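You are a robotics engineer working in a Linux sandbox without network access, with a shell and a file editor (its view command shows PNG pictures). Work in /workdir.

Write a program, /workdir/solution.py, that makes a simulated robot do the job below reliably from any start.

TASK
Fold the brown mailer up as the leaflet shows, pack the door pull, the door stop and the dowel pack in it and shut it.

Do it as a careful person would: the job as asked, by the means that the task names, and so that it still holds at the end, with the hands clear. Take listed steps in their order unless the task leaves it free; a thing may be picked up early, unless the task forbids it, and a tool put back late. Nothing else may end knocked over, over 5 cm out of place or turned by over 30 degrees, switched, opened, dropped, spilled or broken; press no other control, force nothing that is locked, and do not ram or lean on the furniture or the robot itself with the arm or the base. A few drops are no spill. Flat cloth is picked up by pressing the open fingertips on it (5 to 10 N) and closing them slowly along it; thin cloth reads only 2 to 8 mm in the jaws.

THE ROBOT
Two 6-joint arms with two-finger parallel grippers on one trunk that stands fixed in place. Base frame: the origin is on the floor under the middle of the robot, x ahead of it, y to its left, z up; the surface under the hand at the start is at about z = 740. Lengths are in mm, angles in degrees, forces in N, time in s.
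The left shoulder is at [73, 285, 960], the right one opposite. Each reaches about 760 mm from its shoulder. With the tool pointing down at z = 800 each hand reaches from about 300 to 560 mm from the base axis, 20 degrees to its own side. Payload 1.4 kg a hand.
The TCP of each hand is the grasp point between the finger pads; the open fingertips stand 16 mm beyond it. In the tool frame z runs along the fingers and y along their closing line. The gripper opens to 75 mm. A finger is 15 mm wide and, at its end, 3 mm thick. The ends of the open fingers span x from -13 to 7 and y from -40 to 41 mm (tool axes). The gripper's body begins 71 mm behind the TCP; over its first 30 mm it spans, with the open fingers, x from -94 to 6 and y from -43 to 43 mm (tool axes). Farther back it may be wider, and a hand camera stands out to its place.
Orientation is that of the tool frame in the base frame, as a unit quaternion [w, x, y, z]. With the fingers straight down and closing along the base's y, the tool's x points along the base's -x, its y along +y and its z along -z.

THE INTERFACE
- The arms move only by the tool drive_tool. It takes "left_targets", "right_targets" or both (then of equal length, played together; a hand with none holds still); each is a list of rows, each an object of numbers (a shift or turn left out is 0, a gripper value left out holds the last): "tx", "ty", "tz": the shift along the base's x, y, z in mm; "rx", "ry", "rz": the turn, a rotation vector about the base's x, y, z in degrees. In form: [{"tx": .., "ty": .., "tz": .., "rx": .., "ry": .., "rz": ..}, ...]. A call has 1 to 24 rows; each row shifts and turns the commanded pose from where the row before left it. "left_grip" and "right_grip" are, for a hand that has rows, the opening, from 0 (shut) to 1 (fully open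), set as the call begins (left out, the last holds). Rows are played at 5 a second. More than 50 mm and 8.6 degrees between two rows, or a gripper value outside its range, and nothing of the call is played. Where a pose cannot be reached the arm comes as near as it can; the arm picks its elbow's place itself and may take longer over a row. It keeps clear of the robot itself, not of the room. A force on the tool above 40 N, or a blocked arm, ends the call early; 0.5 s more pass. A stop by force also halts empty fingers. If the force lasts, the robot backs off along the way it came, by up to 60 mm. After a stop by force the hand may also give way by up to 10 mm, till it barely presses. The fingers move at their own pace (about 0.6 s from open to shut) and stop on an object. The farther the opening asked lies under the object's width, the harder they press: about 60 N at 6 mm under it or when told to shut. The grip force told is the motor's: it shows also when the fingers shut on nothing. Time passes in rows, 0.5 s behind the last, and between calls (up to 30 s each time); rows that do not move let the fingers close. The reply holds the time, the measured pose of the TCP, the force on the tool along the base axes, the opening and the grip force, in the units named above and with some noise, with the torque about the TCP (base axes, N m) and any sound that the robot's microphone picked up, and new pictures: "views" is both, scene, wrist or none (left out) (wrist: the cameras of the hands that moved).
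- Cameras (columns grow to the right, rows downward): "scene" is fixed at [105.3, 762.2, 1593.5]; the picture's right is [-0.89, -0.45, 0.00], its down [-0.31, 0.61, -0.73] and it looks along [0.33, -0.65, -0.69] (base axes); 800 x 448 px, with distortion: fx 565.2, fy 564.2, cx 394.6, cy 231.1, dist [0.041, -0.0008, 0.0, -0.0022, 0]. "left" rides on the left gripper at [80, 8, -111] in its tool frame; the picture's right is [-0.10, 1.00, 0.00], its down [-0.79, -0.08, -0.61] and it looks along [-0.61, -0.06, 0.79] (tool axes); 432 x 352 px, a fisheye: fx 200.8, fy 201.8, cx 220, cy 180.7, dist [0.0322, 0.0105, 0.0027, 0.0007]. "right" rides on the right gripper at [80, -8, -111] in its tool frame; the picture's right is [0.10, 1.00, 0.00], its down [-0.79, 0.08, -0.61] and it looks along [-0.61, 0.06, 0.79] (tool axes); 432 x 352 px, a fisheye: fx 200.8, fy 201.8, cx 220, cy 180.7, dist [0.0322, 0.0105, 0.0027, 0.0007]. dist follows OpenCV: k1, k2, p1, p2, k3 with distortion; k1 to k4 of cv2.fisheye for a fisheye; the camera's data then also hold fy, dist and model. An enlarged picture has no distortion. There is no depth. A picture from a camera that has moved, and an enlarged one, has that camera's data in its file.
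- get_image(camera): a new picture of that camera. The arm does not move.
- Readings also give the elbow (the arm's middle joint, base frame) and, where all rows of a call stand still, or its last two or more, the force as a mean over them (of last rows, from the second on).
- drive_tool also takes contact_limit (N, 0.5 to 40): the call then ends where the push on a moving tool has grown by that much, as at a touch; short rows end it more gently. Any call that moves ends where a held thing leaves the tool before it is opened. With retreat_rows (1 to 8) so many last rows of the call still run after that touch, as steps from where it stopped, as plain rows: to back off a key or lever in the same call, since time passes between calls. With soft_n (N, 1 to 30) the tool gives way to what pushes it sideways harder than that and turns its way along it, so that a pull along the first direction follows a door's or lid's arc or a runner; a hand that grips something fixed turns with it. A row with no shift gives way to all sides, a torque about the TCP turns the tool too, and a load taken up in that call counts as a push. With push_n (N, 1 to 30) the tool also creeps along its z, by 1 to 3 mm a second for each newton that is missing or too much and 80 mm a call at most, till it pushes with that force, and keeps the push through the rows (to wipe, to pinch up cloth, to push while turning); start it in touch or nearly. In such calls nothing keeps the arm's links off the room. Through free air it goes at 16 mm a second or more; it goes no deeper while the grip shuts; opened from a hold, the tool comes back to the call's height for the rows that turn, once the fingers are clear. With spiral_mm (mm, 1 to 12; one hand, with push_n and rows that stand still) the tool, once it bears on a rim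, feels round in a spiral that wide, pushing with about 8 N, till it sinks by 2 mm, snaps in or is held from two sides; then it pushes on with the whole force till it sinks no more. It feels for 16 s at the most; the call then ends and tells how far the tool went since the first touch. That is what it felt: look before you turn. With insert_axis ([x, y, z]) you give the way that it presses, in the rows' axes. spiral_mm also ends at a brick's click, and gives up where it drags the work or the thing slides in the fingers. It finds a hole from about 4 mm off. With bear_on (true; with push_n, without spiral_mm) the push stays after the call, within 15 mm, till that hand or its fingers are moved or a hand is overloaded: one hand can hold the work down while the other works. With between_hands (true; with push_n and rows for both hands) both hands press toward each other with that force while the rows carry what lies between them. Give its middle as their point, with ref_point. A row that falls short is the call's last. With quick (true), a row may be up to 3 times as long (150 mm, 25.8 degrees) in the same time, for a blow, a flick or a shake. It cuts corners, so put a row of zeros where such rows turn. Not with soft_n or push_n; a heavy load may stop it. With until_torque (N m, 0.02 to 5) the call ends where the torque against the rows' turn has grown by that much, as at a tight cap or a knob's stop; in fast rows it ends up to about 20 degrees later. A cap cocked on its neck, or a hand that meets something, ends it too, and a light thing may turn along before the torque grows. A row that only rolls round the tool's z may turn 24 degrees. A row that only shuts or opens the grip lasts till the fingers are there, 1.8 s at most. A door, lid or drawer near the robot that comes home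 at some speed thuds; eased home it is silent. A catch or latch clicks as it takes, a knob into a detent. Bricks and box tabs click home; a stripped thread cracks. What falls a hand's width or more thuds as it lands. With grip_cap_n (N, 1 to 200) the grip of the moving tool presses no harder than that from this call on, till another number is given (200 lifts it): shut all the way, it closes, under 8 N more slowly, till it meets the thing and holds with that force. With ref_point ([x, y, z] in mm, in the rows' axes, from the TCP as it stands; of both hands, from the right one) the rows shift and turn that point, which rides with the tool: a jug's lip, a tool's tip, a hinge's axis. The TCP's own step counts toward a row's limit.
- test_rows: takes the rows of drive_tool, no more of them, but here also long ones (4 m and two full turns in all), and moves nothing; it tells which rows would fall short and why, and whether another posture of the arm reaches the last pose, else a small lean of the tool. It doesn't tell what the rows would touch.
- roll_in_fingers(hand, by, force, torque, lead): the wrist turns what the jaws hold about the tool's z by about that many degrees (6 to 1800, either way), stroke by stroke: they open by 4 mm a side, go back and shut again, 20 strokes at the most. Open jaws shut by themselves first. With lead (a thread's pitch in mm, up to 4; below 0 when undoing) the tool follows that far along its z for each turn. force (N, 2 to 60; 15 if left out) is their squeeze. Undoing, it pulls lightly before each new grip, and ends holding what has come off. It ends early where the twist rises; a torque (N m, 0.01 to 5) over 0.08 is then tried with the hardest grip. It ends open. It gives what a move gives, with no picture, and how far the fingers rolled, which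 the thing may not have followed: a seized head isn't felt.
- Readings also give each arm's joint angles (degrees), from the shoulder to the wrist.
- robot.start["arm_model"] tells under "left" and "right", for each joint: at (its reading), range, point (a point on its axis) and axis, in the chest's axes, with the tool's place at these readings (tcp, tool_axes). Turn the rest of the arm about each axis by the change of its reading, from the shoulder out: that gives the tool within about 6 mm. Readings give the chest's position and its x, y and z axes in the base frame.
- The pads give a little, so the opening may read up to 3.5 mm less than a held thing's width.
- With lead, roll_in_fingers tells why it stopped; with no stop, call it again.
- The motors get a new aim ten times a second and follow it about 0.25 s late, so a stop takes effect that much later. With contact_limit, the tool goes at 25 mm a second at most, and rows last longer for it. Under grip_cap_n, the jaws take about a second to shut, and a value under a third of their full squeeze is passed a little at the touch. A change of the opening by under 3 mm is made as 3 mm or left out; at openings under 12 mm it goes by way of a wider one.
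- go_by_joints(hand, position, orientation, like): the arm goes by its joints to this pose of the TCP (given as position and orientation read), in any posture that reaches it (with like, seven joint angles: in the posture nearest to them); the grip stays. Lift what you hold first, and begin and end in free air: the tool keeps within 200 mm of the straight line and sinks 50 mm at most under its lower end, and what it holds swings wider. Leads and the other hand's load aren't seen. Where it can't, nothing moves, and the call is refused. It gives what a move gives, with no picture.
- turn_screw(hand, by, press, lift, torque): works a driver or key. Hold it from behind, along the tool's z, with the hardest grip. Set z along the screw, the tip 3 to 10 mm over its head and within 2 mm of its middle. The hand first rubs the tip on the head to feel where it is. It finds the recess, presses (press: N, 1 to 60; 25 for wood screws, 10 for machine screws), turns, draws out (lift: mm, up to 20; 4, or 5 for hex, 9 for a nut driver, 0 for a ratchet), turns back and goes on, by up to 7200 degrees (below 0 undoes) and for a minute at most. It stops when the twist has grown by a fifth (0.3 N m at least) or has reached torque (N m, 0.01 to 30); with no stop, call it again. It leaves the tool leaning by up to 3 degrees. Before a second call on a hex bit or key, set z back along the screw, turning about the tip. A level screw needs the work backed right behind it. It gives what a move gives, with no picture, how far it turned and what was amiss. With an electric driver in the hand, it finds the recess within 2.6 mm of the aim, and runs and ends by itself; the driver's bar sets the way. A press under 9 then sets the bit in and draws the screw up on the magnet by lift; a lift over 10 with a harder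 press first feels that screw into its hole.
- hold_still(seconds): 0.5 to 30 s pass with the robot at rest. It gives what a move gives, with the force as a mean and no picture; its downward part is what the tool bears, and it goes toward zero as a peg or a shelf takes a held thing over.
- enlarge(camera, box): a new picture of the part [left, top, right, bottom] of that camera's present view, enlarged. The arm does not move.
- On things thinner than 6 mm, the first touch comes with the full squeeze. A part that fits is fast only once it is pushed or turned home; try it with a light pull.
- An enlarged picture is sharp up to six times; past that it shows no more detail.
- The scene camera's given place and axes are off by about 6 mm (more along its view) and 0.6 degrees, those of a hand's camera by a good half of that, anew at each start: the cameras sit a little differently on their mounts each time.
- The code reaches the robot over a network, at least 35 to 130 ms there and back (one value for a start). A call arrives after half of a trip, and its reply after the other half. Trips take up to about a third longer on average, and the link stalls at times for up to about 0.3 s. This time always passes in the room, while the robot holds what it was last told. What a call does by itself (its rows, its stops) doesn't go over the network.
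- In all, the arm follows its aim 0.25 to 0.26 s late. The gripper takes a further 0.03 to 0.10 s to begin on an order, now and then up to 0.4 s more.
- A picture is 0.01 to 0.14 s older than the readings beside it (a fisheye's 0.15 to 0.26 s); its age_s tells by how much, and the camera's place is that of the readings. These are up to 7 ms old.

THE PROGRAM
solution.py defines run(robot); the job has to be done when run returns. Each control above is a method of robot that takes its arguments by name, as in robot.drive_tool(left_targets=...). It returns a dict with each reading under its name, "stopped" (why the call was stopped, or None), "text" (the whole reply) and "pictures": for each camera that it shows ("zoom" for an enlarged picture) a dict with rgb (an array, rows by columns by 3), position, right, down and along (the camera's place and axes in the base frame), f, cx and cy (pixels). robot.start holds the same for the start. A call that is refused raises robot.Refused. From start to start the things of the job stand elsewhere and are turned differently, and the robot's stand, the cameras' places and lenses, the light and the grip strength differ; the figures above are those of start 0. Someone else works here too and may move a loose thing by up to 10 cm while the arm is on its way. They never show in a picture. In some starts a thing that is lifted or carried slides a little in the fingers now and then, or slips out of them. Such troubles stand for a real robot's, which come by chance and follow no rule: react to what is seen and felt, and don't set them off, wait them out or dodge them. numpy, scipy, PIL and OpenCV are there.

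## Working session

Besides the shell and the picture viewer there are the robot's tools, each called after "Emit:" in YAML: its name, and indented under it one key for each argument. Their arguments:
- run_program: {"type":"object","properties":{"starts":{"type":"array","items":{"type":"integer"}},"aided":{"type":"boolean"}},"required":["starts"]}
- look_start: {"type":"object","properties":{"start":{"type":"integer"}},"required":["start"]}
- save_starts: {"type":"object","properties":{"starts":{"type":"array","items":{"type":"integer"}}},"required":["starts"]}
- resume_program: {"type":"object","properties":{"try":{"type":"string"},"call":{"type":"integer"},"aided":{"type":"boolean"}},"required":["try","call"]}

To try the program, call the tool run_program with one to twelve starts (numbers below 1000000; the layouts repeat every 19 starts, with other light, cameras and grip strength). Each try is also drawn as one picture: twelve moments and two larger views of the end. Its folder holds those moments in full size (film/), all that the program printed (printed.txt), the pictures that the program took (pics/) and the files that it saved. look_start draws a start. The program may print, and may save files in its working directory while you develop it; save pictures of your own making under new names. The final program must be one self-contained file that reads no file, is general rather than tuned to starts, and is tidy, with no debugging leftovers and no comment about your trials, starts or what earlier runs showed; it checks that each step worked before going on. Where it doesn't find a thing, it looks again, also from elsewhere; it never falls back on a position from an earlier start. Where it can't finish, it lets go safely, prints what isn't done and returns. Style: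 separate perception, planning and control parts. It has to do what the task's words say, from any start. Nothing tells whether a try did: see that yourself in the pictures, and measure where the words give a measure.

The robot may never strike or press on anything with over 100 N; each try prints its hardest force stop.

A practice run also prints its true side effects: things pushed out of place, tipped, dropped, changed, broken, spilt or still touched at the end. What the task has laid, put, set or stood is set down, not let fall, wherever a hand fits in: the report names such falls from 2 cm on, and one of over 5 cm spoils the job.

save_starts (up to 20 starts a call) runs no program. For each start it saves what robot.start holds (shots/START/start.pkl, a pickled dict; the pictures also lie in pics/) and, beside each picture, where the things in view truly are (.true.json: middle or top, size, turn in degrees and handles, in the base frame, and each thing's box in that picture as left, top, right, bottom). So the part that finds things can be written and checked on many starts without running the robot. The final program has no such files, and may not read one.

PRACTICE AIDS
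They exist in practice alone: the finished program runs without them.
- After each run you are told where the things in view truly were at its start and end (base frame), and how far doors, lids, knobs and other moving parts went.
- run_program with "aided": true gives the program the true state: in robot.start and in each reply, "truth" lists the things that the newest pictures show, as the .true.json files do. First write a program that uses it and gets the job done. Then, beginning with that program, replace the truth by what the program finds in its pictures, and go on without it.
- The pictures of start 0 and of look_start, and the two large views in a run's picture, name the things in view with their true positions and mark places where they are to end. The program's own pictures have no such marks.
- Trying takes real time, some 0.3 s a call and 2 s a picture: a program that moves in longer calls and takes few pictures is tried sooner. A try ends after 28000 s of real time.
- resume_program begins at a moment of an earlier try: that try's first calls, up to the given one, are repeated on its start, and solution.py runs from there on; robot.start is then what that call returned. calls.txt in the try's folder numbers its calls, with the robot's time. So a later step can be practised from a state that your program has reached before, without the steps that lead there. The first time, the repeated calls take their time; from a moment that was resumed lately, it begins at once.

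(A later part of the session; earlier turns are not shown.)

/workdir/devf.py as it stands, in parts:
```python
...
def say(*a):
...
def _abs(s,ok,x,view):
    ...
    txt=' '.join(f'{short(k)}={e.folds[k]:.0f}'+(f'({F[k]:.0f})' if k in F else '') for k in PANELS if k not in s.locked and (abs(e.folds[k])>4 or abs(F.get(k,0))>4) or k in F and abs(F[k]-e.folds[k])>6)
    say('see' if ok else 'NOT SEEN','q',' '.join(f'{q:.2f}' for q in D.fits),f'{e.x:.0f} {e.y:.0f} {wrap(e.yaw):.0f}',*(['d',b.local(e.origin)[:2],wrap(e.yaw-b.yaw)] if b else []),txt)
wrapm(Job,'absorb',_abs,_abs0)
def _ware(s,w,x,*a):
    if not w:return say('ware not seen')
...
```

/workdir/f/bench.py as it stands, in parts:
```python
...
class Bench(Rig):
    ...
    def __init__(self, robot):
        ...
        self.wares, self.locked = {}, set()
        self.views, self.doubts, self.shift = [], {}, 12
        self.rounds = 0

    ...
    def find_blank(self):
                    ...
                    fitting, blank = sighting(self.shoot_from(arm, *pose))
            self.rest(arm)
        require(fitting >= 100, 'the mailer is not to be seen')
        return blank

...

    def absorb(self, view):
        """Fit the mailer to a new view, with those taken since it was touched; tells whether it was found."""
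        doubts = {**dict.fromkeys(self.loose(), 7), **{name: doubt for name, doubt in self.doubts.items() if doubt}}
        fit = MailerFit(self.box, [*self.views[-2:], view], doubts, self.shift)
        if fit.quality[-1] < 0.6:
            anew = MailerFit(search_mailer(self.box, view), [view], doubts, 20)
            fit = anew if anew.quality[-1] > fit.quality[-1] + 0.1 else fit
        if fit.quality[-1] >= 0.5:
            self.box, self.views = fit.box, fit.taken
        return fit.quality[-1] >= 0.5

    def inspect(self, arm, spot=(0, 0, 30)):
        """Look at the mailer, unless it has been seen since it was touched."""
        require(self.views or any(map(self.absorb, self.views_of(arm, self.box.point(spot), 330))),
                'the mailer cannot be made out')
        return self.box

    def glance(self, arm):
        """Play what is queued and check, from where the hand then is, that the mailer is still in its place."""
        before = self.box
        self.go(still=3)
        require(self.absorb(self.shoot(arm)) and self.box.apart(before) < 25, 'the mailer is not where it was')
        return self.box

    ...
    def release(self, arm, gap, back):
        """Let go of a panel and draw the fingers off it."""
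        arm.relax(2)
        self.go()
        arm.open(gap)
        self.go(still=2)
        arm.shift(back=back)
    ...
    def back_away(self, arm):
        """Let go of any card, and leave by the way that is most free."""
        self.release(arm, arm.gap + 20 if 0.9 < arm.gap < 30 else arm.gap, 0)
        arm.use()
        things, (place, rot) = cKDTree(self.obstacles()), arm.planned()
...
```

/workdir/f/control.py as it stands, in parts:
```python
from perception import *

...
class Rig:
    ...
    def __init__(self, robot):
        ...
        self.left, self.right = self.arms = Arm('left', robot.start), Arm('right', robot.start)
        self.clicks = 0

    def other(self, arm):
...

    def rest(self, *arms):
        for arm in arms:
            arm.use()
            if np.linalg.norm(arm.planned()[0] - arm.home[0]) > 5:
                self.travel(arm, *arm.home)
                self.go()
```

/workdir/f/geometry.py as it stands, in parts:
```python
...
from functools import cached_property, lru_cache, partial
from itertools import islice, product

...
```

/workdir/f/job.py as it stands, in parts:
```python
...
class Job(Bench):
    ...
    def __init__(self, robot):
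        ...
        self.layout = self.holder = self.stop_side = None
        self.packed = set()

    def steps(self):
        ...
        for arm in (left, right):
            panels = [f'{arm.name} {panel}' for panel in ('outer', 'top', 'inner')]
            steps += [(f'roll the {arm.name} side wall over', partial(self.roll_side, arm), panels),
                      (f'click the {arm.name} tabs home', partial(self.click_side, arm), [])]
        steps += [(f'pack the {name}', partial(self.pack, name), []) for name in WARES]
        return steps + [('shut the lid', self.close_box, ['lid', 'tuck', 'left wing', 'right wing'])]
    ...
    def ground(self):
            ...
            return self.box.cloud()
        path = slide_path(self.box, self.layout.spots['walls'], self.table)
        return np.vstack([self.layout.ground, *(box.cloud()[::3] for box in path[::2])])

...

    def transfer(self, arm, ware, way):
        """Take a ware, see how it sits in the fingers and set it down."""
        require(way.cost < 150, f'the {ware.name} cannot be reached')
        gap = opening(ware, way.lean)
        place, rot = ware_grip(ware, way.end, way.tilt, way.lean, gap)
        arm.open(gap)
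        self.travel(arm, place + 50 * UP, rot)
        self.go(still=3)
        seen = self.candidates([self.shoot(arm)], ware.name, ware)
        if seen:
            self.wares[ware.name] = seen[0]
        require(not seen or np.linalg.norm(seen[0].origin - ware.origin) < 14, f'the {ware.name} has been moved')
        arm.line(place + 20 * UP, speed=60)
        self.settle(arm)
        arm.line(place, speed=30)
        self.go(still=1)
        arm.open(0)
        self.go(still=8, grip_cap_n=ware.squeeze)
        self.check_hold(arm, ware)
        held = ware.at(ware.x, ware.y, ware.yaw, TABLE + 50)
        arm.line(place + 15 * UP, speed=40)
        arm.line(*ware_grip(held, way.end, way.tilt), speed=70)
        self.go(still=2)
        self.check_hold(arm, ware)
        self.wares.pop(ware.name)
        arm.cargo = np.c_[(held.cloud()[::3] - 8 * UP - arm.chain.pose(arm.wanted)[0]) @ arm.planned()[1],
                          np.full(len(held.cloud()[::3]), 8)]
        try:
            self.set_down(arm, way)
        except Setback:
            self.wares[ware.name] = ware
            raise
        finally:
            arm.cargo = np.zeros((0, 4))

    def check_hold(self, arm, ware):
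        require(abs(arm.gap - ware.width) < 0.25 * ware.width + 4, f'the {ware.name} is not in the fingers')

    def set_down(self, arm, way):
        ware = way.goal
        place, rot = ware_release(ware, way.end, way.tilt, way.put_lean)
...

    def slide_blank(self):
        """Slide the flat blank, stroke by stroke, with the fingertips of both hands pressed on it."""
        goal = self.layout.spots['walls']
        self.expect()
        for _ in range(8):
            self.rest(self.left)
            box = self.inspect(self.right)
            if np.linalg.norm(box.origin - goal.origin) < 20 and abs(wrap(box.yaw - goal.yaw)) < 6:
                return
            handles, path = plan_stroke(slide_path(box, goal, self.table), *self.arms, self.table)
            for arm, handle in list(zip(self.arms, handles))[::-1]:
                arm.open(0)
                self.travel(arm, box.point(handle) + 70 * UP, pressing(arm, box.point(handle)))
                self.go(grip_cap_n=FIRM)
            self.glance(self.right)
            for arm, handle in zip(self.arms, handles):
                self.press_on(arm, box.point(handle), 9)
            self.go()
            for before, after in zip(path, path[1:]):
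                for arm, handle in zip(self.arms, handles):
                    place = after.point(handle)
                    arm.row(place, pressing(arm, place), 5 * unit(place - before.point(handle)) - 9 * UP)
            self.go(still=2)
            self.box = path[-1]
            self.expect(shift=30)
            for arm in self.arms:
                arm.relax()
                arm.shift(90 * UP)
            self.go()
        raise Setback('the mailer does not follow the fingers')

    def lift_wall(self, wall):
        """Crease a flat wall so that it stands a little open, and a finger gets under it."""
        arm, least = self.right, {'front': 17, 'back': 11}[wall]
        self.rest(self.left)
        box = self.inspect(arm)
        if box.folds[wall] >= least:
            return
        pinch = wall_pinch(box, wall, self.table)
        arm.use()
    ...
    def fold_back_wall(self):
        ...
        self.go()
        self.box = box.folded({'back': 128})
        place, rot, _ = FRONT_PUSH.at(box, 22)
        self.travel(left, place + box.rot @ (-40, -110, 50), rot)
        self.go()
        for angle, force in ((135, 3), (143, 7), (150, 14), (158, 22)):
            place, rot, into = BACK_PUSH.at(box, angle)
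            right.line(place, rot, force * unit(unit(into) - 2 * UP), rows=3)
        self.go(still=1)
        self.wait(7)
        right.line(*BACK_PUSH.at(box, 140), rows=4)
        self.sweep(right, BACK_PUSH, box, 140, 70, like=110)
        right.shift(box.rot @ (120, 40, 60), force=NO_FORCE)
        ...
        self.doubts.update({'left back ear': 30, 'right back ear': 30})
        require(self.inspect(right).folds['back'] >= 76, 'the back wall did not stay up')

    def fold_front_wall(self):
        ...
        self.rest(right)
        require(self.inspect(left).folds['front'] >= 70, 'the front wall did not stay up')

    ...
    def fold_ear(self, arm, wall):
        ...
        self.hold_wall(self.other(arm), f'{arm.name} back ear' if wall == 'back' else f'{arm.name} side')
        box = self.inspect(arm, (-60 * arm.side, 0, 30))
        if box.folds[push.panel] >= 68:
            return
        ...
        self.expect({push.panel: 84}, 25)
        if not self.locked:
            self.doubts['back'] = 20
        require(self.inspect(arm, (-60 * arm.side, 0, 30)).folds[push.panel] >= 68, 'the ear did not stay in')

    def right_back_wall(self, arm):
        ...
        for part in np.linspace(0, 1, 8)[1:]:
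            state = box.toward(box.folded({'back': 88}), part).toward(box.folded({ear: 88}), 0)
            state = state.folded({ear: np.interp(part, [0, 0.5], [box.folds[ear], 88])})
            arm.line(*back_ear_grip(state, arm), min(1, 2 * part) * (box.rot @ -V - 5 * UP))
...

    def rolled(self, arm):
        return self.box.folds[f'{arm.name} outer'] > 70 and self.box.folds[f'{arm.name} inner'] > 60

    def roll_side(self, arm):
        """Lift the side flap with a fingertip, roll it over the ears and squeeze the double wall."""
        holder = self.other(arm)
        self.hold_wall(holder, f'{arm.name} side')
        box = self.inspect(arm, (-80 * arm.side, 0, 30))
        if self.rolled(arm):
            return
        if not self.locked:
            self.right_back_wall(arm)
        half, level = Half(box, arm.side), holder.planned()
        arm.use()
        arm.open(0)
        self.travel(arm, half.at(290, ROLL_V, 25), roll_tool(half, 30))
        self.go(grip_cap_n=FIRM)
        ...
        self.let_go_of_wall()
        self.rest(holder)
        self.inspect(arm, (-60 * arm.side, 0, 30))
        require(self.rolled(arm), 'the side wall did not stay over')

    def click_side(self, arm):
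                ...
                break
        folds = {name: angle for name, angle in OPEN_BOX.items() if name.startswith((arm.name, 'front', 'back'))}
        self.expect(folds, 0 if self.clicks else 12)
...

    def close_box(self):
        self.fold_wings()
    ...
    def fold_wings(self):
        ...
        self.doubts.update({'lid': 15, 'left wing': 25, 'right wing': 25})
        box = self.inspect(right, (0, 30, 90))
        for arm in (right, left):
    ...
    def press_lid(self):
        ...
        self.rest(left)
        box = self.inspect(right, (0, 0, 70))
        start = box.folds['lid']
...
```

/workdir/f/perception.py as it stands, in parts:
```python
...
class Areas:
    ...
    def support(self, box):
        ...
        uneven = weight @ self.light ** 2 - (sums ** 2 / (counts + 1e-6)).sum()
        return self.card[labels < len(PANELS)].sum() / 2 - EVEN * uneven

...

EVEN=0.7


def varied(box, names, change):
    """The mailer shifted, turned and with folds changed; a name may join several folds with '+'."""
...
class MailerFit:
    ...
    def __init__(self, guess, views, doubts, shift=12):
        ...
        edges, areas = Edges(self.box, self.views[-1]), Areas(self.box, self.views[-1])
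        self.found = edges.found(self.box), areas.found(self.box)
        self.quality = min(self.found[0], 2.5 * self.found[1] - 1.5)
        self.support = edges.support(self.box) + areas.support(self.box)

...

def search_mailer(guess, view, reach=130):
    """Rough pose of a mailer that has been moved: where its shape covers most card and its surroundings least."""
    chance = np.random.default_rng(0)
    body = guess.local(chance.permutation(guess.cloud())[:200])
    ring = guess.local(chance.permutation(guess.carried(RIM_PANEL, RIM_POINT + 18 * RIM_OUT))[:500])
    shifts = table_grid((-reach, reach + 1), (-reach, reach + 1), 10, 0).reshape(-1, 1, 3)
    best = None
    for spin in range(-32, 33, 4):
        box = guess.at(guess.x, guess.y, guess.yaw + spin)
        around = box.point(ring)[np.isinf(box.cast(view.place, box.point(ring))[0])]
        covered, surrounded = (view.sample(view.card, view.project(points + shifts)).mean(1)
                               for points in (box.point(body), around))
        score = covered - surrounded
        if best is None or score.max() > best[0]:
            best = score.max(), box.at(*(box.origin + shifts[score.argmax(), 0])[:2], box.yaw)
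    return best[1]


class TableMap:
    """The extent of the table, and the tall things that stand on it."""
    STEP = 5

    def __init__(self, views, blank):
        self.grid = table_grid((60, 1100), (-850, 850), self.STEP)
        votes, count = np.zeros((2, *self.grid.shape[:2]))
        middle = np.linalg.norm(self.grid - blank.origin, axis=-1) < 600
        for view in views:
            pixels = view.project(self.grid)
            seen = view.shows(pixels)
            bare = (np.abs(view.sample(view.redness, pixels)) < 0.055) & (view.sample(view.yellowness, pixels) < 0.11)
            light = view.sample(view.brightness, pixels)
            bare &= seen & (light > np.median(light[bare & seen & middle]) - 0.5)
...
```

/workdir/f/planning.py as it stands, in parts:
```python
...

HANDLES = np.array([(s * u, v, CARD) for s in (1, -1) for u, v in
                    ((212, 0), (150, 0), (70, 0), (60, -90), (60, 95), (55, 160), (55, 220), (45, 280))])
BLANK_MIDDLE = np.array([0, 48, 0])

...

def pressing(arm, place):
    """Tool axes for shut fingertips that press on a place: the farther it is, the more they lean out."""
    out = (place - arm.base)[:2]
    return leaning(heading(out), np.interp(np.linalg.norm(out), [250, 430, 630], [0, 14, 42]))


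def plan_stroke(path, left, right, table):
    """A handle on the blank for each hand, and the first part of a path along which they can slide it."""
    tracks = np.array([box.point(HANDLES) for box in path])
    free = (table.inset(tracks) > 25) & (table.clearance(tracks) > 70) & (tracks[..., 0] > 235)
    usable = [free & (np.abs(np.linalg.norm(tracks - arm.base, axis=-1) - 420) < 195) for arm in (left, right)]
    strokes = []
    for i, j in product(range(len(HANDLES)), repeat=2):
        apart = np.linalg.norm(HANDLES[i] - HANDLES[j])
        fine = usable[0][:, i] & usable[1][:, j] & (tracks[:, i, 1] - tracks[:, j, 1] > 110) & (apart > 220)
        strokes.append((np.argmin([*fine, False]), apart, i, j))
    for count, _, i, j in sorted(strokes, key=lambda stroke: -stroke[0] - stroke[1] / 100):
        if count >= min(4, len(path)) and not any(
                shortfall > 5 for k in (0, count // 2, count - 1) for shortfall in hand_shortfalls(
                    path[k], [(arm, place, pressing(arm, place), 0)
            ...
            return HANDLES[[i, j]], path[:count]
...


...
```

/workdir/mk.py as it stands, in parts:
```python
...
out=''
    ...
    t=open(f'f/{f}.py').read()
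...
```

```bash
cd /workdir && python3 - <<'EOF'
from ed import sub
def between(f,a,b,new):
    p=f'/workdir/f/{f}.py';t=open(p).read();i=t.index(a);j=t.index(b,i);open(p,'w').write(t[:i]+new+t[j:])
open('ed.py','a').write('''def between(f,a,b,new):
    p=f'/workdir/f/{f}.py';t=open(p).read();assert t.count(a)==1,(a,t.count(a));i=t.index(a);j=t.index(b,i) if b else len(t);open(p,'w').write(t[:i]+new+t[j:])
''')
sub('perception','EVEN * uneven','0.7 * uneven');sub('perception','EVEN=0.7\n\n\n','')
sub('perception','''        self.found = edges.found(self.box), areas.found(self.box)
        self.quality = min(self.found[0], 2.5 * self.found[1] - 1.5)
''','''        self.quality = min(edges.found(self.box), 2 * areas.found(self.box) - 1)
''')
sub('tev.py','q{fit.found[0]:.2f},{fit.found[1]:.2f}','q{fit.quality:.2f}')
between('perception','def search_mailer','class TableMap','''def search_mailer(guess, view, reach=130):
    """Rough pose of a mailer that has been moved: where its shape covers most card and its surroundings least."""
    chance = np.random.default_rng(0)
    body = guess.local(chance.permutation(guess.cloud())[:200])
    ring = guess.local(chance.permutation(guess.carried(RIM_PANEL, RIM_POINT + 18 * RIM_OUT))[:500])
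    shifts = table_grid((-reach, reach + 1), (-reach, reach + 1), 10, 0).reshape(-1, 1, 3)
    best = None
    for spin in range(-32, 33, 4):
        box = guess.at(guess.x, guess.y, guess.yaw + spin)
        around = box.point(ring)[np.isinf(box.cast(view.place, box.point(ring))[0])]
        covered, surrounded = (view.sample(view.card, view.project(points + shifts)).mean(1)
                               for points in (box.point(body), around))
        score = covered - surrounded
        if best is None or score.max() > best[0]:
            best = score.max(), box.at(*(box.origin + shifts[score.argmax(), 0])[:2], box.yaw)
    return best[1]


def fit_mailer(guess, views, doubts, shift):
    """The best fit to the newest view: near the guess and with the older views if that is good, else farther off."""
    view, flat = views[-1], guess.cloud()[:, 2].max() < TABLE + 40
    fit = MailerFit(guess, views, doubts, shift)
    for search in (lambda: search_mailer(guess, view), lambda: fit.box,
                   lambda: search_blank(view).folded(guess.folds) if flat else guess):
        if fit.quality < 0.82:
            other = MailerFit(search(), [view], doubts, 25)
            fit = other if other.support > fit.support + 15 else fit
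    return fit


''')
# planning: slide
between('planning','HANDLES = np.array','BLANK_MIDDLE = ','''NOOKS = np.array([(s * u, v, 0) for s in (1, -1) for u, v in ((170, -70), (170, 70), (122, 141), (99, 260))])
NOOK_MOUTHS = np.array([slope(90 + s * (a - 90), 0) for s in (1, -1) for a in (-45, 45, 14, 48)])
''')
between('planning','def pressing(','def viewpoints','''def pressing(arm, place):
    """Tool axes for shut fingertips on the table: the farther off they are, the more they lean out."""
    out = (place - arm.base)[:2]
    return leaning(heading(out), np.interp(np.linalg.norm(out), [250, 430, 630], [0, 12, 40]))


def plan_stroke(path, left, right, table):
    """Two nooks in the blank's rim that face each other, and how far along a path fingertips in them can take it."""
    tracks = np.array([box.point(NOOKS + 12 * NOOK_MOUTHS) for box in path])
    free = (table.inset(tracks) > 22) & (table.clearance(tracks) > 60) & (tracks[..., 0] > 225)
    usable = [free & (np.abs(np.linalg.norm(tracks - arm.base, axis=-1) - 425) < 205) for arm in (left, right)]
    strokes = []
    for i, j in permutations(range(len(NOOKS)), 2):
        across = unit(NOOKS[i] - NOOKS[j])
        facing = min(across @ NOOK_MOUTHS[i], -across @ NOOK_MOUTHS[j])
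        if facing > cos(40):
            fine = usable[0][:, i] & usable[1][:, j] & (tracks[:, i, 1] - tracks[:, j, 1] > 110)
            strokes.append((np.argmin([*fine, False]), facing, i, j))
    for count, _, i, j in sorted(strokes, key=lambda stroke: -stroke[0] - 15 * stroke[1]):
        if count >= min(4, len(path)) and not any(
                shortfall > 5 for k in (0, count // 2, count - 1) for shortfall in hand_shortfalls(
                    path[k], [(arm, place, pressing(arm, place), 0)
                              for arm, place in ((left, tracks[k, i]), (right, tracks[k, j]))], table)):
            return [i, j], path[:count]
    raise Setback('the mailer cannot be slid to where it is to be folded')


''')
sub('geometry','import islice, product','import islice, permutations, product')
between('job','    def slide_blank','    def lift_wall','''    def slide_blank(self):
        """Slide the flat blank, stroke by stroke, between two fingertips that stand on the table."""
        goal = self.layout.spots['walls']
        self.expect()
        for _ in range(8):
            self.rest(self.left)
            box = self.inspect(self.right)
            if np.linalg.norm(box.origin - goal.origin) < 20 and abs(wrap(box.yaw - goal.yaw)) < 6:
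                return
            self.stroke(*plan_stroke(slide_path(box, goal, self.table), *self.arms, self.table))
        raise Setback('the mailer does not follow the fingers')

    def stroke(self, nooks, path):
        def spots(box, off):
            return zip(self.arms, box.point(NOOKS[nooks] + off * NOOK_MOUTHS[nooks]), box.point(NOOKS[nooks[::-1]]))

        for arm, place, _ in list(spots(self.box, 18))[::-1]:
            arm.open(0)
            self.travel(arm, place + 70 * UP, pressing(arm, place))
            self.go(grip_cap_n=FIRM)
        box = self.glance(self.right)
        for arm, place, _ in spots(box, 18):
            self.press_on(arm, place, 3)
        self.go()
        for arm, place, facing in spots(box, 0):
            arm.line(place, force=3.5 * unit(facing - place) - 3 * UP, speed=25)
        self.go()
        for before, after in zip(path, path[1:]):
            for (arm, place, facing), (_, last, _) in zip(spots(after, 0), spots(before, 0)):
                arm.row(place, pressing(arm, place), 2 * unit(place - last) + 2 * unit(facing - place) - 3 * UP)
        self.go(still=2)
        self.box = path[-1]
        self.expect(shift=30)
        for arm, place, _ in spots(self.box, 5):
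            arm.line(place, force=NO_FORCE, rows=3)
            arm.shift(90 * UP)
        self.go()

''')
between('control','    def rest(self','XXXX' if 0 else '                self.go()\n','''    def rest(self, *arms):
        """Send arms to where they wait; one that finds the other in its way goes last."""
        for turns_left, arm in zip(range(len(arms) * 2 - 2, -1, -1), arms * 2):
            arm.use()
            if np.linalg.norm(arm.planned()[0] - arm.home[0]) > 5:
                try:
                    self.travel(arm, *arm.home)
                except Setback:
                    if turns_left < 2:
                        raise
''')
sub('bench','''            self.rest(arm)
        return views
''','''            views.append(self.shoot_from(arm, *arm.home))
        return views
''')
between('bench','    def absorb','    def glance','''    def absorb(self, view):
        """Fit the mailer to a new view, with those taken since it was touched; tells whether it was found."""
        doubts = {**dict.fromkeys(self.loose(), 7), **{name: doubt for name, doubt in self.doubts.items() if doubt}}
        fit = fit_mailer(self.box, [*self.views[-2:], view], doubts, self.shift)
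        if fit.quality >= 0.68:
            self.box, self.views, self.lead_of = fit.box, fit.taken, fit.lead
        return fit.quality >= 0.68

    def inspect(self, arm, panel='base'):
        """Look at the mailer, unless it has been seen since it was touched, and again till a panel's fold is clear."""
        def clear():
            return self.views and self.lead_of.get(panel, np.inf) > 12

        if panel != 'base':
            self.doubts[panel] = max(self.doubts.get(panel, 0), 20)
        spot = (dict(zip(PANELS, self.box.faces()))[panel].mean(0) + self.box.point((0, 0, 40))) / 2
        for view in () if clear() else self.views_of(arm, spot, 330):
            if self.absorb(view) and clear():
                break
        require(self.views, 'the mailer cannot be made out')
        return self.box

''')
sub('bench','self.views, self.doubts, self.shift = [], {}, 12\n','self.views, self.doubts, self.shift, self.lead_of = [], {}, 12, {}\n')
j='job'
sub(j,'''        box = self.inspect(arm)
        if box.folds[wall] >= least''','''        box = self.inspect(arm)
        if box.folds[wall] >= least''')
sub(j,"self.inspect(right).folds['back'] >= 76","self.inspect(right, 'back').folds['back'] >= 76")
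sub(j,"self.inspect(left).folds['front'] >= 70","self.inspect(left, 'front').folds['front'] >= 70")
sub(j,'''        box = self.inspect(arm, (-60 * arm.side, 0, 30))
        if box.folds[push''','''        box = self.inspect(arm, push.panel)
        if box.folds[push''')
sub(j,"self.inspect(arm, (-60 * arm.side, 0, 30)).folds[push.panel]","self.inspect(arm, push.panel).folds[push.panel]")
sub(j,"self.inspect(arm, (-80 * arm.side, 0, 30))","self.inspect(arm, f'{arm.name} outer')")
sub(j,"self.inspect(arm, (-60 * arm.side, 0, 30))","self.inspect(arm, f'{arm.name} outer')",2)
sub(j,"self.inspect(right, (0, 30, 90))","self.inspect(right, 'lid')")
sub(j,"self.inspect(right, (0, 0, 70))","self.inspect(right, 'lid')",2)
between(j,"        self.box = box.folded({'back': 128})","        right.line(*BACK_PUSH.at(box, 140)",'''        self.box = box.folded({'back': 128})
        self.rest(left)
        for angle, force in ((135, 3), (143, 7), (150, 12), (158, 16)):
            place, rot, into = BACK_PUSH.at(box, angle)
            right.line(place, rot, force * unit(unit(into) - 2 * UP), rows=3)
        self.go(still=5)
        for _ in range(6):
            right.stiffen()
            right.brace()
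            self.go(still=3)
''')
sub(j,"            state = box.toward(box.folded({'back': 88}), part).toward(box.folded({ear: 88}), 0)\n","            state = box.toward(box.folded({'back': 88}), part)\n")
sub(j,'''            panels = [f'{arm.name} {panel}' for panel in ('outer', 'top', 'inner')]
            steps += [(f'roll the {arm.name} side wall over', partial(self.roll_side, arm), panels),
                      (f'click the {arm.name} tabs home', partial(self.click_side, arm), [])]
''','''            panels = [f'{arm.name} {panel}' for panel in ('outer', 'top', 'inner')]
            steps += [(f'roll the {arm.name} side wall over and click it home', partial(self.fold_side, arm), panels)]
''')
between(j,'    def rolled(self','        if not self.locked:\n            self.right_back','''    def rolled(self, arm):
        folds = self.inspect(arm, f'{arm.name} outer').folds
        return folds[f'{arm.name} outer'] > 70 and folds[f'{arm.name} inner'] > 60

    def fold_side(self, arm):
        if self.holder or not self.rolled(arm):
            self.roll_side(arm)
        require(self.rolled(arm), 'the side wall did not stay over')
        self.click_side(arm)

    def roll_side(self, arm):
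        """Lift the side flap with a fingertip, roll it over the ears and squeeze the double wall."""
        holder, self.clicks = self.other(arm), 0
        self.hold_wall(holder, f'{arm.name} side')
        box = self.inspect(arm, f'{arm.name} back ear')
''')
sub(j,'''        self.rest(holder)
        self.inspect(arm, f'{arm.name} outer')
        require(self.rolled(arm), 'the side wall did not stay over')
''','''        self.rest(holder)
''')
sub(j,'''        self.clicks = 0
        for v in''','''        for v in''')
between(j,"        folds = {name: angle for name, angle in OPEN_BOX.items()","    def close_box",'''        require(self.clicks, 'the tabs did not click')
        folds = {name: angle for name, angle in OPEN_BOX.items() if name.startswith((arm.name, 'front', 'back'))}
        self.expect(folds)
        self.locked |= folds.keys()

''')
sub(j,"        self.packed = set()\n","")
between(j,'    def transfer(self','    def slide_blank','''    def transfer(self, arm, ware, way):
        """Take a ware and set it down; if it cannot be brought to its goal, put it back."""
        require(way.cost < 150, f'the {ware.name} cannot be reached')
        ware = self.take(arm, ware, way)
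        try:
            self.set_down(arm, way.goal, way, way.put_lean)
        except Setback:
            self.wares[ware.name] = ware
            arm.cancel()
            if self.holds(arm, ware):
                self.back_away(arm)
                self.set_down(arm, ware, way, way.lean)
            raise
        finally:
            arm.cargo = arm.cargo[:0]

    def take(self, arm, ware, way):
        """Look at a ware once more from right above, grip it and lift it; gives where it lay."""
        gap = opening(ware, way.lean)
        place, rot = ware_grip(ware, way.end, way.tilt, way.lean, gap)
        arm.open(gap)
        self.travel(arm, place + 50 * UP, rot)
        self.go(still=3)
        seen = next(iter(self.candidates([self.shoot(arm)], ware.name, ware)), ware)
        self.wares[ware.name], spin = seen, wrap(seen.yaw - ware.yaw, 180)
        require(np.linalg.norm(seen.origin - ware.origin) < 22 and abs(spin) < 15, f'the {ware.name} has been moved')
        ware = ware.at(seen.x, seen.y, ware.yaw + spin)
        place, rot = ware_grip(ware, way.end, way.tilt, way.lean, gap)
        arm.line(place + 25 * UP, rot, speed=60)
        self.settle(arm)
        arm.line(place, speed=30)
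        self.go(still=1)
        arm.open(0)
        self.go(still=8, grip_cap_n=ware.squeeze)
        require(self.holds(arm, ware), f'the fingers missed the {ware.name}')
        held = ware.at(ware.x, ware.y, ware.yaw, TABLE + 35)
        arm.line(place + 15 * UP, speed=40)
        arm.line(*ware_grip(held, way.end, way.tilt), speed=70)
        self.go(still=2)
        require(self.holds(arm, ware), f'the {ware.name} slipped out of the fingers')
        del self.wares[ware.name]
        points = (held.cloud()[::3] - 8 * UP - arm.chain.pose(arm.wanted)[0]) @ arm.planned()[1]
        arm.cargo = np.c_[points, np.full(len(points), 8)]
        return ware

    @staticmethod
    def holds(arm, ware):
        return abs(arm.gap - ware.width) < 0.25 * ware.width + 4

    def set_down(self, arm, ware, way, lean):
        place, rot = ware_release(ware, way.end, way.tilt, lean)
        back = unit(UP - 0.25 * rot[:, 2] * [1, 1, 0])
        above = place + back * (35 if ware.origin[2] == TABLE else 100)
        self.travel(arm, above, rot)
        self.settle(arm)
        arm.line(place + 22 * back, speed=70)
        arm.line(place - UP, speed=25)
        arm.line(force=-2 * UP, rows=2)
        self.go(still=1)
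        require(self.holds(arm, ware), f'the {ware.name} slipped out of the fingers')
        require(arm.pose()[0][2] < place[2] + 22, f'the {ware.name} does not go down')
        self.wares[ware.name] = ware
        arm.relax(2)
        arm.open(min(JAW, arm.gap + 8))
        self.go(still=4)
        arm.cargo = arm.cargo[:0]
        arm.line(place + 25 * back, speed=50)
        arm.line(above + 15 * UP, speed=90)
        self.go()

''')
sub('bench','''        self.release(arm, arm.gap + 20 if 0.9 < arm.gap < 30 else arm.gap, 0)
        arm.use()''','''        arm.relax(2)
        if 0.9 < arm.gap < 30 and not len(arm.cargo):
            self.release(arm, arm.gap + 20, 0)
        arm.use()''')
sub('devf.py',"def _ware(s,w,x,*a):","""_cand=Job.candidates
def _cand2(s,views,name,near=None):
    r=_cand(s,views,name,near)
    if _sys._getframe(1).f_code.co_name=='take':say('hover:');_ware(s,r[0] if r else None,0)
    return r
Job.candidates=_cand2
def _ware(s,w,x,*a):""")
sub('devf.py',"say('see' if ok else 'NOT SEEN','q',","say('see' if ok else 'NOT SEEN',*[f'{short(k)}/{s.lead_of.get(k,-1):.0f}' for k,v in s.doubts.items() if v>=20],'q',")
EOF
sed -n '/def rest/,$p' f/control.py; python3 mk.py; cat > tplan3.py <<'EOF'
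from tplan import *
for s in map(int,sys.argv[1:]):
    T,b,W=M[s];P=Layout.__new__(Layout);goal=choose_spot(partial(wall_moments,left=L,right=R,table=T),np.array((400,-40,-130)),T);txt=[];cur=b;t=time.time()
    try:
        while cur.apart(goal)>3 and len(txt)<9:
            h,p=plan_stroke(slide_path(cur,goal,T),L,R,T);txt.append(f'{len(p)}:'+''.join('abcdABCD'[k] for k in h));cur=p[-1]
    except Setback as e:txt.append(f'FAIL at {cur.x:.0f} {cur.y:.0f} {cur.yaw:.0f}')
    print(s,f'{b.x:.0f} {b.y:.0f} {b.yaw:.0f} -> {goal.x:.0f} {goal.y:.0f} {goal.yaw:.0f} edge {T.low[0]:.0f}',len(slide_path(b,goal,T)),*txt,round(time.time()-t,1))
EOF
python3 tplan3.py 0 1 2 3 4 5 6 7 8 9 & python3 tplan3.py 10 11 12 13 14 15 16 17 18 > tmp/o.txt; wait; cat tmp/o.txt
```

```text
    def restart(self):
        """Plan on from where the arm stands."""
        self.aim = self.wanted = self.farthest = self.reading
        self.sense, self.trim = np.zeros(6), np.zeros(6)
        self.force = NO_FORCE
        self.queue = []
        self.played()

    def played(self):
        self.last_played = self.wanted, self.farthest, self.sense, self.trim, self.force

    def cancel(self):
        """Forget the rows that have not been played."""
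        self.wanted, self.farthest, self.sense, self.trim, self.force = self.last_played
        self.queue, self.grip = [], None

    @property
    def q(self):
        """The joint angles, which trail their motors by the play."""
        return self.reading - self.PLAY * self.last_played[2]

    def pose(self, q=None):
        """Place of the working point, and the tool axes."""
        tcp, rot = self.chain.pose(self.q if q is None else q)
        return tcp + rot @ self.point, rot

    def planned(self):
        return self.pose(self.wanted)

    def solve(self, place, rot, q):
        return self.chain.solve(place - rot @ self.point, rot, q)

    def posture(self, place, rot):
        """Joint readings for a pose, wherever the arm stands now, and by how much they miss it."""
        azimuth = heading(place - self.base)
        likely, best = -to_rotvec(leaning(azimuth).T @ rot)[2], None
        for roll in sorted((0, -80, 80), key=lambda roll: abs(roll - likely))[:2]:
            found = self.solve(place, rot, np.array([azimuth, 50, 60, 40, 90, roll]))
            best = found if best is None or found[1] < best[1] else best
            if best[1] < 0.1:
                break
        return best

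    def margin(self, q):
        """Degrees left to the nearest joint limit."""
        return np.abs(q[:, None] - self.chain.range).min()

    def spheres(self, q, gap=None):
        """Centres and radii of spheres that cover the arm from the elbow on, with what it carries."""
        tcp, rot, points, directions = self.chain.links(q)
        gap = max(self.gap, (self.grip or 0) * JAW) if gap is None else gap
        hand = np.r_[hand_spheres(round(gap)), self.cargo]
        links = np.r_[np.linspace(points[2], points[3], 9), [points[4], points[4] - 42 * directions[4]]]
        return np.r_[tcp + hand[:, :3] @ rot.T, links], np.r_[hand[:, 3], np.full(len(links), 38)]

    def room(self, q, things, beside=None, beyond=0, gap=None):
        """Least distance of the arm, from so far behind the fingertips on, to things, table, shelf and other arm."""
        points, sizes = self.spheres(q, gap)
        counted = np.linalg.norm(points - self.pose(q)[0], axis=1) >= beyond
        points, sizes = points[counted], sizes[counted]
        room = (np.min([things.query(points)[0], points[:, 2] - TABLE, shelf_distance(points)], 0) - sizes).min()
        return room if beside is None else min(room, spacing((points, sizes), beside).min() - 20)

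    def step(self, q, force):
        moved = q - self.farthest
        self.sense = np.where((moved * self.sense <= 0) & (np.abs(moved) > 0.15), np.sign(moved), self.sense)
        self.farthest = np.where(moved * self.sense > 0, q, self.farthest)
        self.wanted, self.force = q, force
        self.send(self.FRICTION * self.sense)

    def torque(self, force, at):
        """What the joints must give for a force at some point."""
        _, _, points, directions = self.chain.links(self.wanted)
        return np.cross(directions, at - points) @ force / 1000

    def send(self, lead, counter=NO_FORCE, at=NO_FORCE):
        torque = self.torque(self.force, self.planned()[0]) + self.torque(counter, at)
        aim = self.wanted + self.bias + self.trim + lead + self.PLAY * self.sense + np.degrees(torque / self.STIFFNESS)
        self.queue.append(np.clip(aim, self.chain.range[:, 0] + 0.3, self.chain.range[:, 1] - 0.3))

    def brace(self, counter=NO_FORCE, at=NO_FORCE):
        """Queue a row in which the arm stands firm in its friction and answers a force at some point."""
        self.send(0, counter, at)

    def line(self, place=None, rot=None, force=None, speed=120, spin=35, rows=1):
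        """Queue a straight move of the working point, ending with this force on what it touches."""
        p0, r0 = self.planned()
        f0 = self.force
        shift = np.zeros(3) if place is None else place - p0
        swing = np.zeros(3) if rot is None else to_rotvec(rot @ r0.T)
        force = f0 if force is None else np.asarray(force, float)
        rows = int(max(rows, np.ceil(5 * max(np.linalg.norm(shift) / speed, np.linalg.norm(swing) / spin) - 0.02)))
        for f in np.arange(1, rows + 1) / rows:
            q, miss = self.solve(p0 + f * shift, from_rotvec(f * swing) @ r0, self.wanted)
            require(miss < 15, f'the {self.name} arm cannot reach there')
            self.step(q, f0 + f * (force - f0))

    def press(self, force, rows=4):
        """Queue a push from where the arm stands, with enough in hand for the friction of the joints."""
        needed = np.degrees(self.torque(force, self.planned()[0]) / self.STIFFNESS) / self.FRICTION
        self.sense, self.farthest = np.where(np.abs(needed) > 0.7, np.sign(needed), self.sense), self.wanted
        self.line(force=force, rows=rows)

    def row(self, place, rot=None, force=None):
        """Queue a move that takes a single row, to keep in step with the other arm."""
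        self.line(place, rot, force, speed=np.inf, spin=np.inf)

    def shift(self, by=NO_FORCE, back=0, **options):
        """Queue a straight move by so much, and so far back along the fingers."""
        place, rot = self.planned()
        self.line(place + by - back * rot[:, 2], **options)

    def route(self, stations):
        """Postures, a row apart, of an eased move by the joints through some postures."""
        stations = np.array([self.wanted, *stations])
        poses = [self.pose(q) for q in stations]
        rows = [0.01 + max(np.abs(qb - qa).max() / 6, np.linalg.norm(b[0] - a[0]) / 32,
                           np.linalg.norm(to_rotvec(b[1] @ a[1].T)) / 6)
                for qa, qb, a, b in zip(stations, stations[1:], poses, poses[1:])]
        marks, count = np.r_[0, np.cumsum(rows)], 3 + int(sum(rows))
        at = marks[-1] * (1 - cos(180 * np.arange(1, count + 1) / count)) / 2
        return np.stack([np.interp(at, marks, joint) for joint in stations.T], 1)

    def correct(self):
        """Queue a nudge that takes out what is left of the error at the end of a free move."""
        error = self.wanted - self.q
        sense = np.where(np.abs(error) > 0.1, np.sign(error), self.sense)
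        nudge = np.where(np.abs(error) > 0.1, error + 0.8 * (self.FRICTION + self.PLAY) * (sense - self.sense), 0)
        self.queue.append(self.aim + nudge)
        self.sense, self.farthest = sense, self.wanted

    def stiffen(self):
        """Lean against whatever load has pushed the arm off its plan."""
        self.trim = np.clip(self.trim + 0.8 * (self.wanted - self.q), -9, 9)

    def relax(self, rows=3):
        """Queue rows in which the arm stops pressing and leaning."""
        force, trim = self.force, self.trim
        for f in np.linspace(1, 0, rows + 1)[1:]:
            self.trim = f * trim
            self.step(self.wanted, f * force)

    def use(self, finger=None, gap=None):
        """Work with the middle of the fingertips, or with the one fingertip that lies toward a direction."""
        gap = self.gap if gap is None else gap
        across = 0 if finger is None else np.sign(self.planned()[1][:, 1] @ finger) * gap / 2
        self.point = np.array([0, across, FINGERTIP])

    def open(self, gap):
        self.grip = float(np.clip(gap / JAW, 0, 1))

    @property
    def home(self):
        """Where the arm waits: high, on its own side and out of the other's way."""
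        return np.array([250, 470 * self.side, 960.0]), leaning(35 * self.side)


class Rig:
    """Plays the queued moves of both arms."""

    def __init__(self, robot):
        self.robot = robot
        self.left, self.right = self.arms = Arm('left', robot.start), Arm('right', robot.start)
        self.clicks = 0

    def other(self, arm):
        return self.left if arm is self.right else self.right

    def call(self, control, **arguments):
        try:
            reply = getattr(self.robot, control)(**arguments)
        except self.robot.Refused as refusal:
            raise Setback(f'the robot refused: {refusal}')
        if 'left_position' in reply:
            for arm in self.arms:
                arm.read(reply)
        self.clicks += sum(line.count('click') for line in reply['text'].splitlines() if 'heard' in line)
        return reply

    def go(self, still=0, **options):
        """Play what is queued, and then so many rows that stand still."""
        arms = [arm for arm in self.arms if arm.queue or arm.grip is not None]
        if not arms:
            return self.wait(still / 5) if still else None
        rows = {arm: [] for arm in arms}
        for i in range(max(1, *(len(arm.queue) for arm in arms)) + still):
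            steps = {}
            for arm in arms:
                p0, r0 = arm.stated.pose(arm.aim)
                arm.aim = arm.queue[i] if i < len(arm.queue) else arm.aim
                p1, r1 = arm.stated.pose(arm.aim)
                steps[arm] = np.r_[p1 - p0, to_rotvec(r1 @ r0.T)]
            parts = 1 + int(max(max(np.linalg.norm(s[:3]) / 49, np.linalg.norm(s[3:]) / 8.5) for s in steps.values()))
            for arm in arms:
                rows[arm] += [dict(zip(('tx', 'ty', 'tz', 'rx', 'ry', 'rz'), (steps[arm] / parts).tolist()))] * parts
        options.update({arm.name + '_grip': arm.grip for arm in arms if arm.grip is not None})
        for arm in arms:
            arm.queue, arm.grip = [], None
            arm.played()
        try:
            for i in range(0, len(rows[arms[0]]), 24):
                targets = {arm.name + '_targets': rows[arm][i:i + 24] for arm in arms}
                reply = self.call('drive_tool', **targets, **options)
                require(not reply['stopped'] and 'short' not in reply['text'], 'a move was cut short')
        except Setback:
            for arm in arms:
                arm.restart()
                arm.adrift = True
            raise

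    def wait(self, seconds):
        self.call('hold_still', seconds=max(0.5, seconds))

    def anchor(self, arm):
        """In free air, tell the robot anew where the arm is to be, since a stop leaves that uncertain."""
        tcp, rot = arm.stated.pose(arm.aim)
        x, y, z, w = Rotation.from_matrix(rot).as_quat().tolist()
        self.call('go_by_joints', hand=arm.name, position=tcp.tolist(), orientation=[w, x, y, z],
                  like=np.insert(arm.aim, 2, 0).tolist())
        arm.adrift = False

    def obstacles(self):
        return np.zeros((1, 3))

    def travel(self, arm, place, rot):
        """Queue a move through free air, by the shortest of some ways that keeps clear of everything."""
        goal, miss = arm.posture(place, rot)
        require(miss < 15, f'the {arm.name} arm cannot reach there')
        things, other = cKDTree(self.obstacles()), self.other(arm)
        beside, start = other.spheres(other.wanted), arm.planned()[0]
        at_start, at_goal = (arm.room(q, things, beside) for q in (arm.wanted, goal))

        def raised(q, height, back):
            p, r = arm.pose(q)
            return arm.solve(p + height * UP - back * r[:, 2], r, q)[0]

        def ways():
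            yield []
            home = arm.posture(*arm.home)[0]
            outs, ins = ([raised(q, *escape) for escape in ESCAPES] for q in (arm.wanted, goal))
            yield from sorted(([a, *via, b] for via in ([], [home], [raised(home, 130, 0)]) for a in outs for b in ins),
                              key=lambda way: np.abs(np.diff([arm.wanted, *way, goal], axis=0)).max(1).sum())

        def lack(q):
            here = arm.pose(q)[0]
            need = min(30, at_start + 0.2 * np.linalg.norm(here - start), at_goal + 0.2 * np.linalg.norm(here - place))
            return (need - arm.room(q, things, beside)) * 20 / max(need, 12)

        least, best = 14, None
        for way in ways():
            route, worst = arm.route([*way, goal]), 0
            for q in route[np.argsort(np.arange(len(route)) % 4, kind='stable')]:
                worst = max(worst, lack(q))
                if worst >= least:
                    break
            else:
                least, best = worst, route
            if least < 3:
                break
        require(best is not None, f'the {arm.name} arm finds no free way')
        arm.trim = np.zeros(6)
        for q in best:
            arm.step(q, NO_FORCE)

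    def settle(self, arm, tolerance=1.5):
        """Play what is queued and bring the arm onto its planned place."""
        self.go(still=2)
        for _ in range(3):
            if np.linalg.norm(arm.pose()[0] - arm.planned()[0]) > tolerance:
                arm.correct()
                self.go(still=2)

    def rest(self, *arms):
        """Send arms to where they wait; one that finds the other in its way goes last."""
        for turns_left, arm in zip(range(len(arms) * 2 - 2, -1, -1), arms * 2):
            arm.use()
            if np.linalg.norm(arm.planned()[0] - arm.home[0]) > 5:
                try:
                    self.travel(arm, *arm.home)
                except Setback:
                    if turns_left < 2:
                        raise
                self.go()
0 300 -107 -83 -> 400 -40 -130 edge 177 20 20:Cc 0.1
1 351 -106 -98 -> 400 -40 -130 edge 223 14 14:Ad 0.1
2 375 -39 21 -> 400 -85 -142 edge 141 85 FAIL at 375 -39 21 0.2
3 299 -106 -115 -> 385 -70 -142 edge 165 12 12:Ad 0.1
4 422 -159 -87 -> 400 -40 -130 edge 213 19 19:Cc 0.1
5 360 -149 -98 -> 400 -40 -130 edge 164 14 14:Ad 0.1
6 390 -30 -47 -> 400 -40 -130 edge 180 35 35:Cc 0.1
7 381 16 -98 -> 400 -40 -130 edge 225 14 14:Ad 0.1
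8 419 68 -136 -> 400 -40 -130 edge 158 10 10:Ad 0.1
9 400 47 26 -> 400 -40 -130 edge 175 79 18:dA 41:Da 19:Ad 0.3
10 455 188 154 -> 430 -40 -136 edge 262 29 8:aD 22:Ad 0.1
11 493 -39 128 -> 430 -40 -136 edge 273 40 19:aD FAIL at 465 -24 172 0.1
12 342 -148 -79 -> 400 -40 -130 edge 209 22 22:Cc 0.1
13 390 -44 -131 -> 400 -40 -130 edge 220 2 2:Ad 0.1
14 482 24 20 -> 400 -40 -130 edge 215 73 14:bA 37:Da 20:Cc 0.4
15 401 -99 38 -> 400 -40 -130 edge 219 76 14:dA 51:Ca 10:Ad 0.3
16 500 -70 153 -> 475 -85 -142 edge 325 27 5:aD FAIL at 496 -69 163 0.1
17 430 -66 -79 -> 400 -40 -130 edge 225 22 22:Cc 0.1
18 410 152 -71 -> 430 -40 -136 edge 262 28 15:Ca 14:Ad 0.1
```

```bash
cd /workdir && python3 - <<'EOF'
from ed import *
between('planning','BLANK_MIDDLE = ','def viewpoints','''NOOK_PAIRS = np.array([(i, j) for i, j in permutations(range(len(NOOKS)), 2)
                       if min(NOOK_MOUTHS[[i, j]] @ unit(NOOKS[i] - NOOKS[j]) * [1, -1]) > cos(40)])
BLANK_MIDDLE = np.array([0, 48, 0])


def nook_margins(tracks, arms, table):
    """For pairs of nooks in the blank's rim that face each other, how well fingertips can stand in them."""
    ground = np.minimum(table.inset(tracks) - 10, table.clearance(tracks) - 55)
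    left, right = (np.min([ground, 225 - np.abs(np.linalg.norm(tracks - arm.base, axis=-1) - 420),
                           tracks[..., 0] - 205], 0)[:, nooks] for arm, nooks in zip(arms, NOOK_PAIRS.T))
    return np.min([left, right, tracks[:, NOOK_PAIRS[:, 0], 1] - tracks[:, NOOK_PAIRS[:, 1], 1] - 40], 0)


def slide_path(start, goal, arms, table):
    """States of the flat blank, a small step apart, on its best way to a goal; it may be turned at a third place."""
    def path(corners):
        steps = [np.linspace(a, b, 2 + int(max(np.linalg.norm((b - a)[:2]) / 12, abs((b - a)[2]) / 2.5)))[1:]
                 for a, b in zip(corners, corners[1:]) if np.abs(b - a).max() > 1]
        return np.vstack([corners[:1], *steps])

    def cost(states):
        def tracks(points):
            c, s, (u, v, _) = cos(states[:, 2:]), sin(states[:, 2:]), (points - BLANK_MIDDLE).T
            return np.stack([states[:, :1] + c * u - s * v, states[:, 1:2] + s * u + c * v, TABLE + 0 * c * u], -1)

        rim = tracks(RIM_POINT[BLANK_RIM][::4])
        lacks = [25 - table.clearance(rim).min(1), MAILER_NEAREST + 10 - rim[..., 0].min(1),
                 15 - nook_margins(tracks(NOOKS + 10 * NOOK_MOUTHS), arms, table).max(1)]
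        return len(states) + np.maximum(lacks, 0).sum()

    first, last = (box.point(BLANK_MIDDLE)[:2] for box in (start, goal))
    spin = wrap(goal.yaw - start.yaw)
    ways = []
    for end in start.yaw + np.array([spin, spin - 360 * np.sign(spin)][:1 + (abs(spin) > 130)]):
        ways.append([(*first, start.yaw), (*last, end)])
        ways += [[(*first, start.yaw), (*middle, start.yaw), (*middle, end), (*last, end)]
                 for middle in product(range(390, 551, 20), range(-200, 101, 25))]
    best = min((path(np.array(way)) for way in ways), key=cost)
    return [Mailer(*(np.array([x, y, 0]) - turn(UP, yaw) @ BLANK_MIDDLE)[:2], yaw) for x, y, yaw in best]


def pressing(arm, place):
    """Tool axes for shut fingertips on the table: far off they lean out, near the robot the camera turns aside."""
    out = (place - arm.base)[:2]
    azimuth = np.interp(place[0], [250, 330], [-90 * arm.side if out[1] * arm.side < 0 else heading(out), heading(out)])
    return leaning(azimuth, np.interp(np.linalg.norm(out), [270, 430, 640], [0, 12, 42]))


def plan_stroke(path, arms, table):
    """A nook for each hand, and the first part of a path along which the fingertips in them can take the blank."""
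    tracks = np.array([box.point(NOOKS + 10 * NOOK_MOUTHS) for box in path])
    margins, strokes = nook_margins(tracks, arms, table), []
    for nooks, margin in zip(NOOK_PAIRS, margins.T):
        count = np.argmin([*(margin > 0), False])
        for k in sorted({*range(0, count, 5), count - 1}) if count else ():
            hands = [(arm, place, pressing(arm, place), 0) for arm, place in zip(arms, tracks[k, nooks])]
            if max(hand_shortfalls(path[k], hands, table)) > 5:
                count = max(k - 4, 0)
                break
        if count >= min(4, len(path)):
            strokes.append((count + min(margin[:count].mean(), 60) / 20, list(nooks), path[:count]))
    require(strokes, 'the mailer cannot be slid to where it is to be folded')
    return max(strokes, key=lambda stroke: stroke[0])[1:]


''')
sub('job',"slide_path(box, goal, self.table), *self.arms, self.table","slide_path(box, goal, self.arms, self.table), self.arms, self.table")
sub('job',"slide_path(self.box, self.layout.spots['walls'], self.table)","slide_path(self.box, self.layout.spots['walls'], self.arms, self.table)")
sub('job',"        return np.vstack([self.layout.ground, *(box.cloud()[::3] for box in path[::2])])","""        nooks = [box.point(NOOKS + 35 * NOOK_MOUTHS) for box in path[::2] if len(path) > 3]
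        return np.vstack([self.layout.ground, *nooks, *(box.cloud()[::3] for box in path[::2])])""")
sub('tplan3.py','goal,T),L,R,T','goal,(L,R),T),(L,R),T');sub('tplan3.py','b,goal,T','b,goal,(L,R),T')
EOF
python3 mk.py;python3 tplan3.py 0 1 2 3 4 5 6 7 8 9 & python3 tplan3.py 10 11 12 13 14 15 16 17 18 > tmp/o.txt; wait; cat tmp/o.txt
```

```text
0 300 -107 -83 -> 400 -40 -130 edge 177 20 20:Cc 0.1
1 351 -106 -98 -> 400 -40 -130 edge 223 14 14:Ab 0.2
2 375 -39 21 -> 400 -85 -142 edge 141 85 24:cA 45:Ba 18:Ab 0.8
3 299 -106 -115 -> 385 -70 -142 edge 165 12 12:Ac 0.2
4 422 -159 -87 -> 400 -40 -130 edge 213 19 19:Ab 0.2
5 360 -149 -98 -> 400 -40 -130 edge 164 14 14:Ab 0.2
6 390 -30 -47 -> 400 -40 -130 edge 180 35 35:Ab 0.3
7 381 16 -98 -> 400 -40 -130 edge 225 14 14:Ab 0.2
8 419 68 -136 -> 400 -40 -130 edge 158 10 10:Ab 0.2
9 400 47 26 -> 400 -40 -130 edge 175 79 69:Ca 8:Ab 0.7
10 455 188 154 -> 430 -40 -136 edge 262 29 29:Ac 0.2
11 493 -39 128 -> 430 -40 -136 edge 273 46 27:aB 17:Ac 0.4
12 342 -148 -79 -> 400 -40 -130 edge 209 22 22:Ab 0.3
13 390 -44 -131 -> 400 -40 -130 edge 220 2 2:Ab 0.1
14 482 24 20 -> 400 -40 -130 edge 215 73 32:dA 38:Ab 0.7
15 401 -99 38 -> 400 -40 -130 edge 219 76 21:bA 48:Ca 6:Ab 0.8
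16 500 -70 153 -> 475 -85 -142 edge 325 37 16:aC FAIL at 534 -102 176 0.2
17 430 -66 -79 -> 400 -40 -130 edge 225 22 22:Ab 0.2
18 410 152 -71 -> 430 -40 -136 edge 262 28 28:Ab 0.2
```

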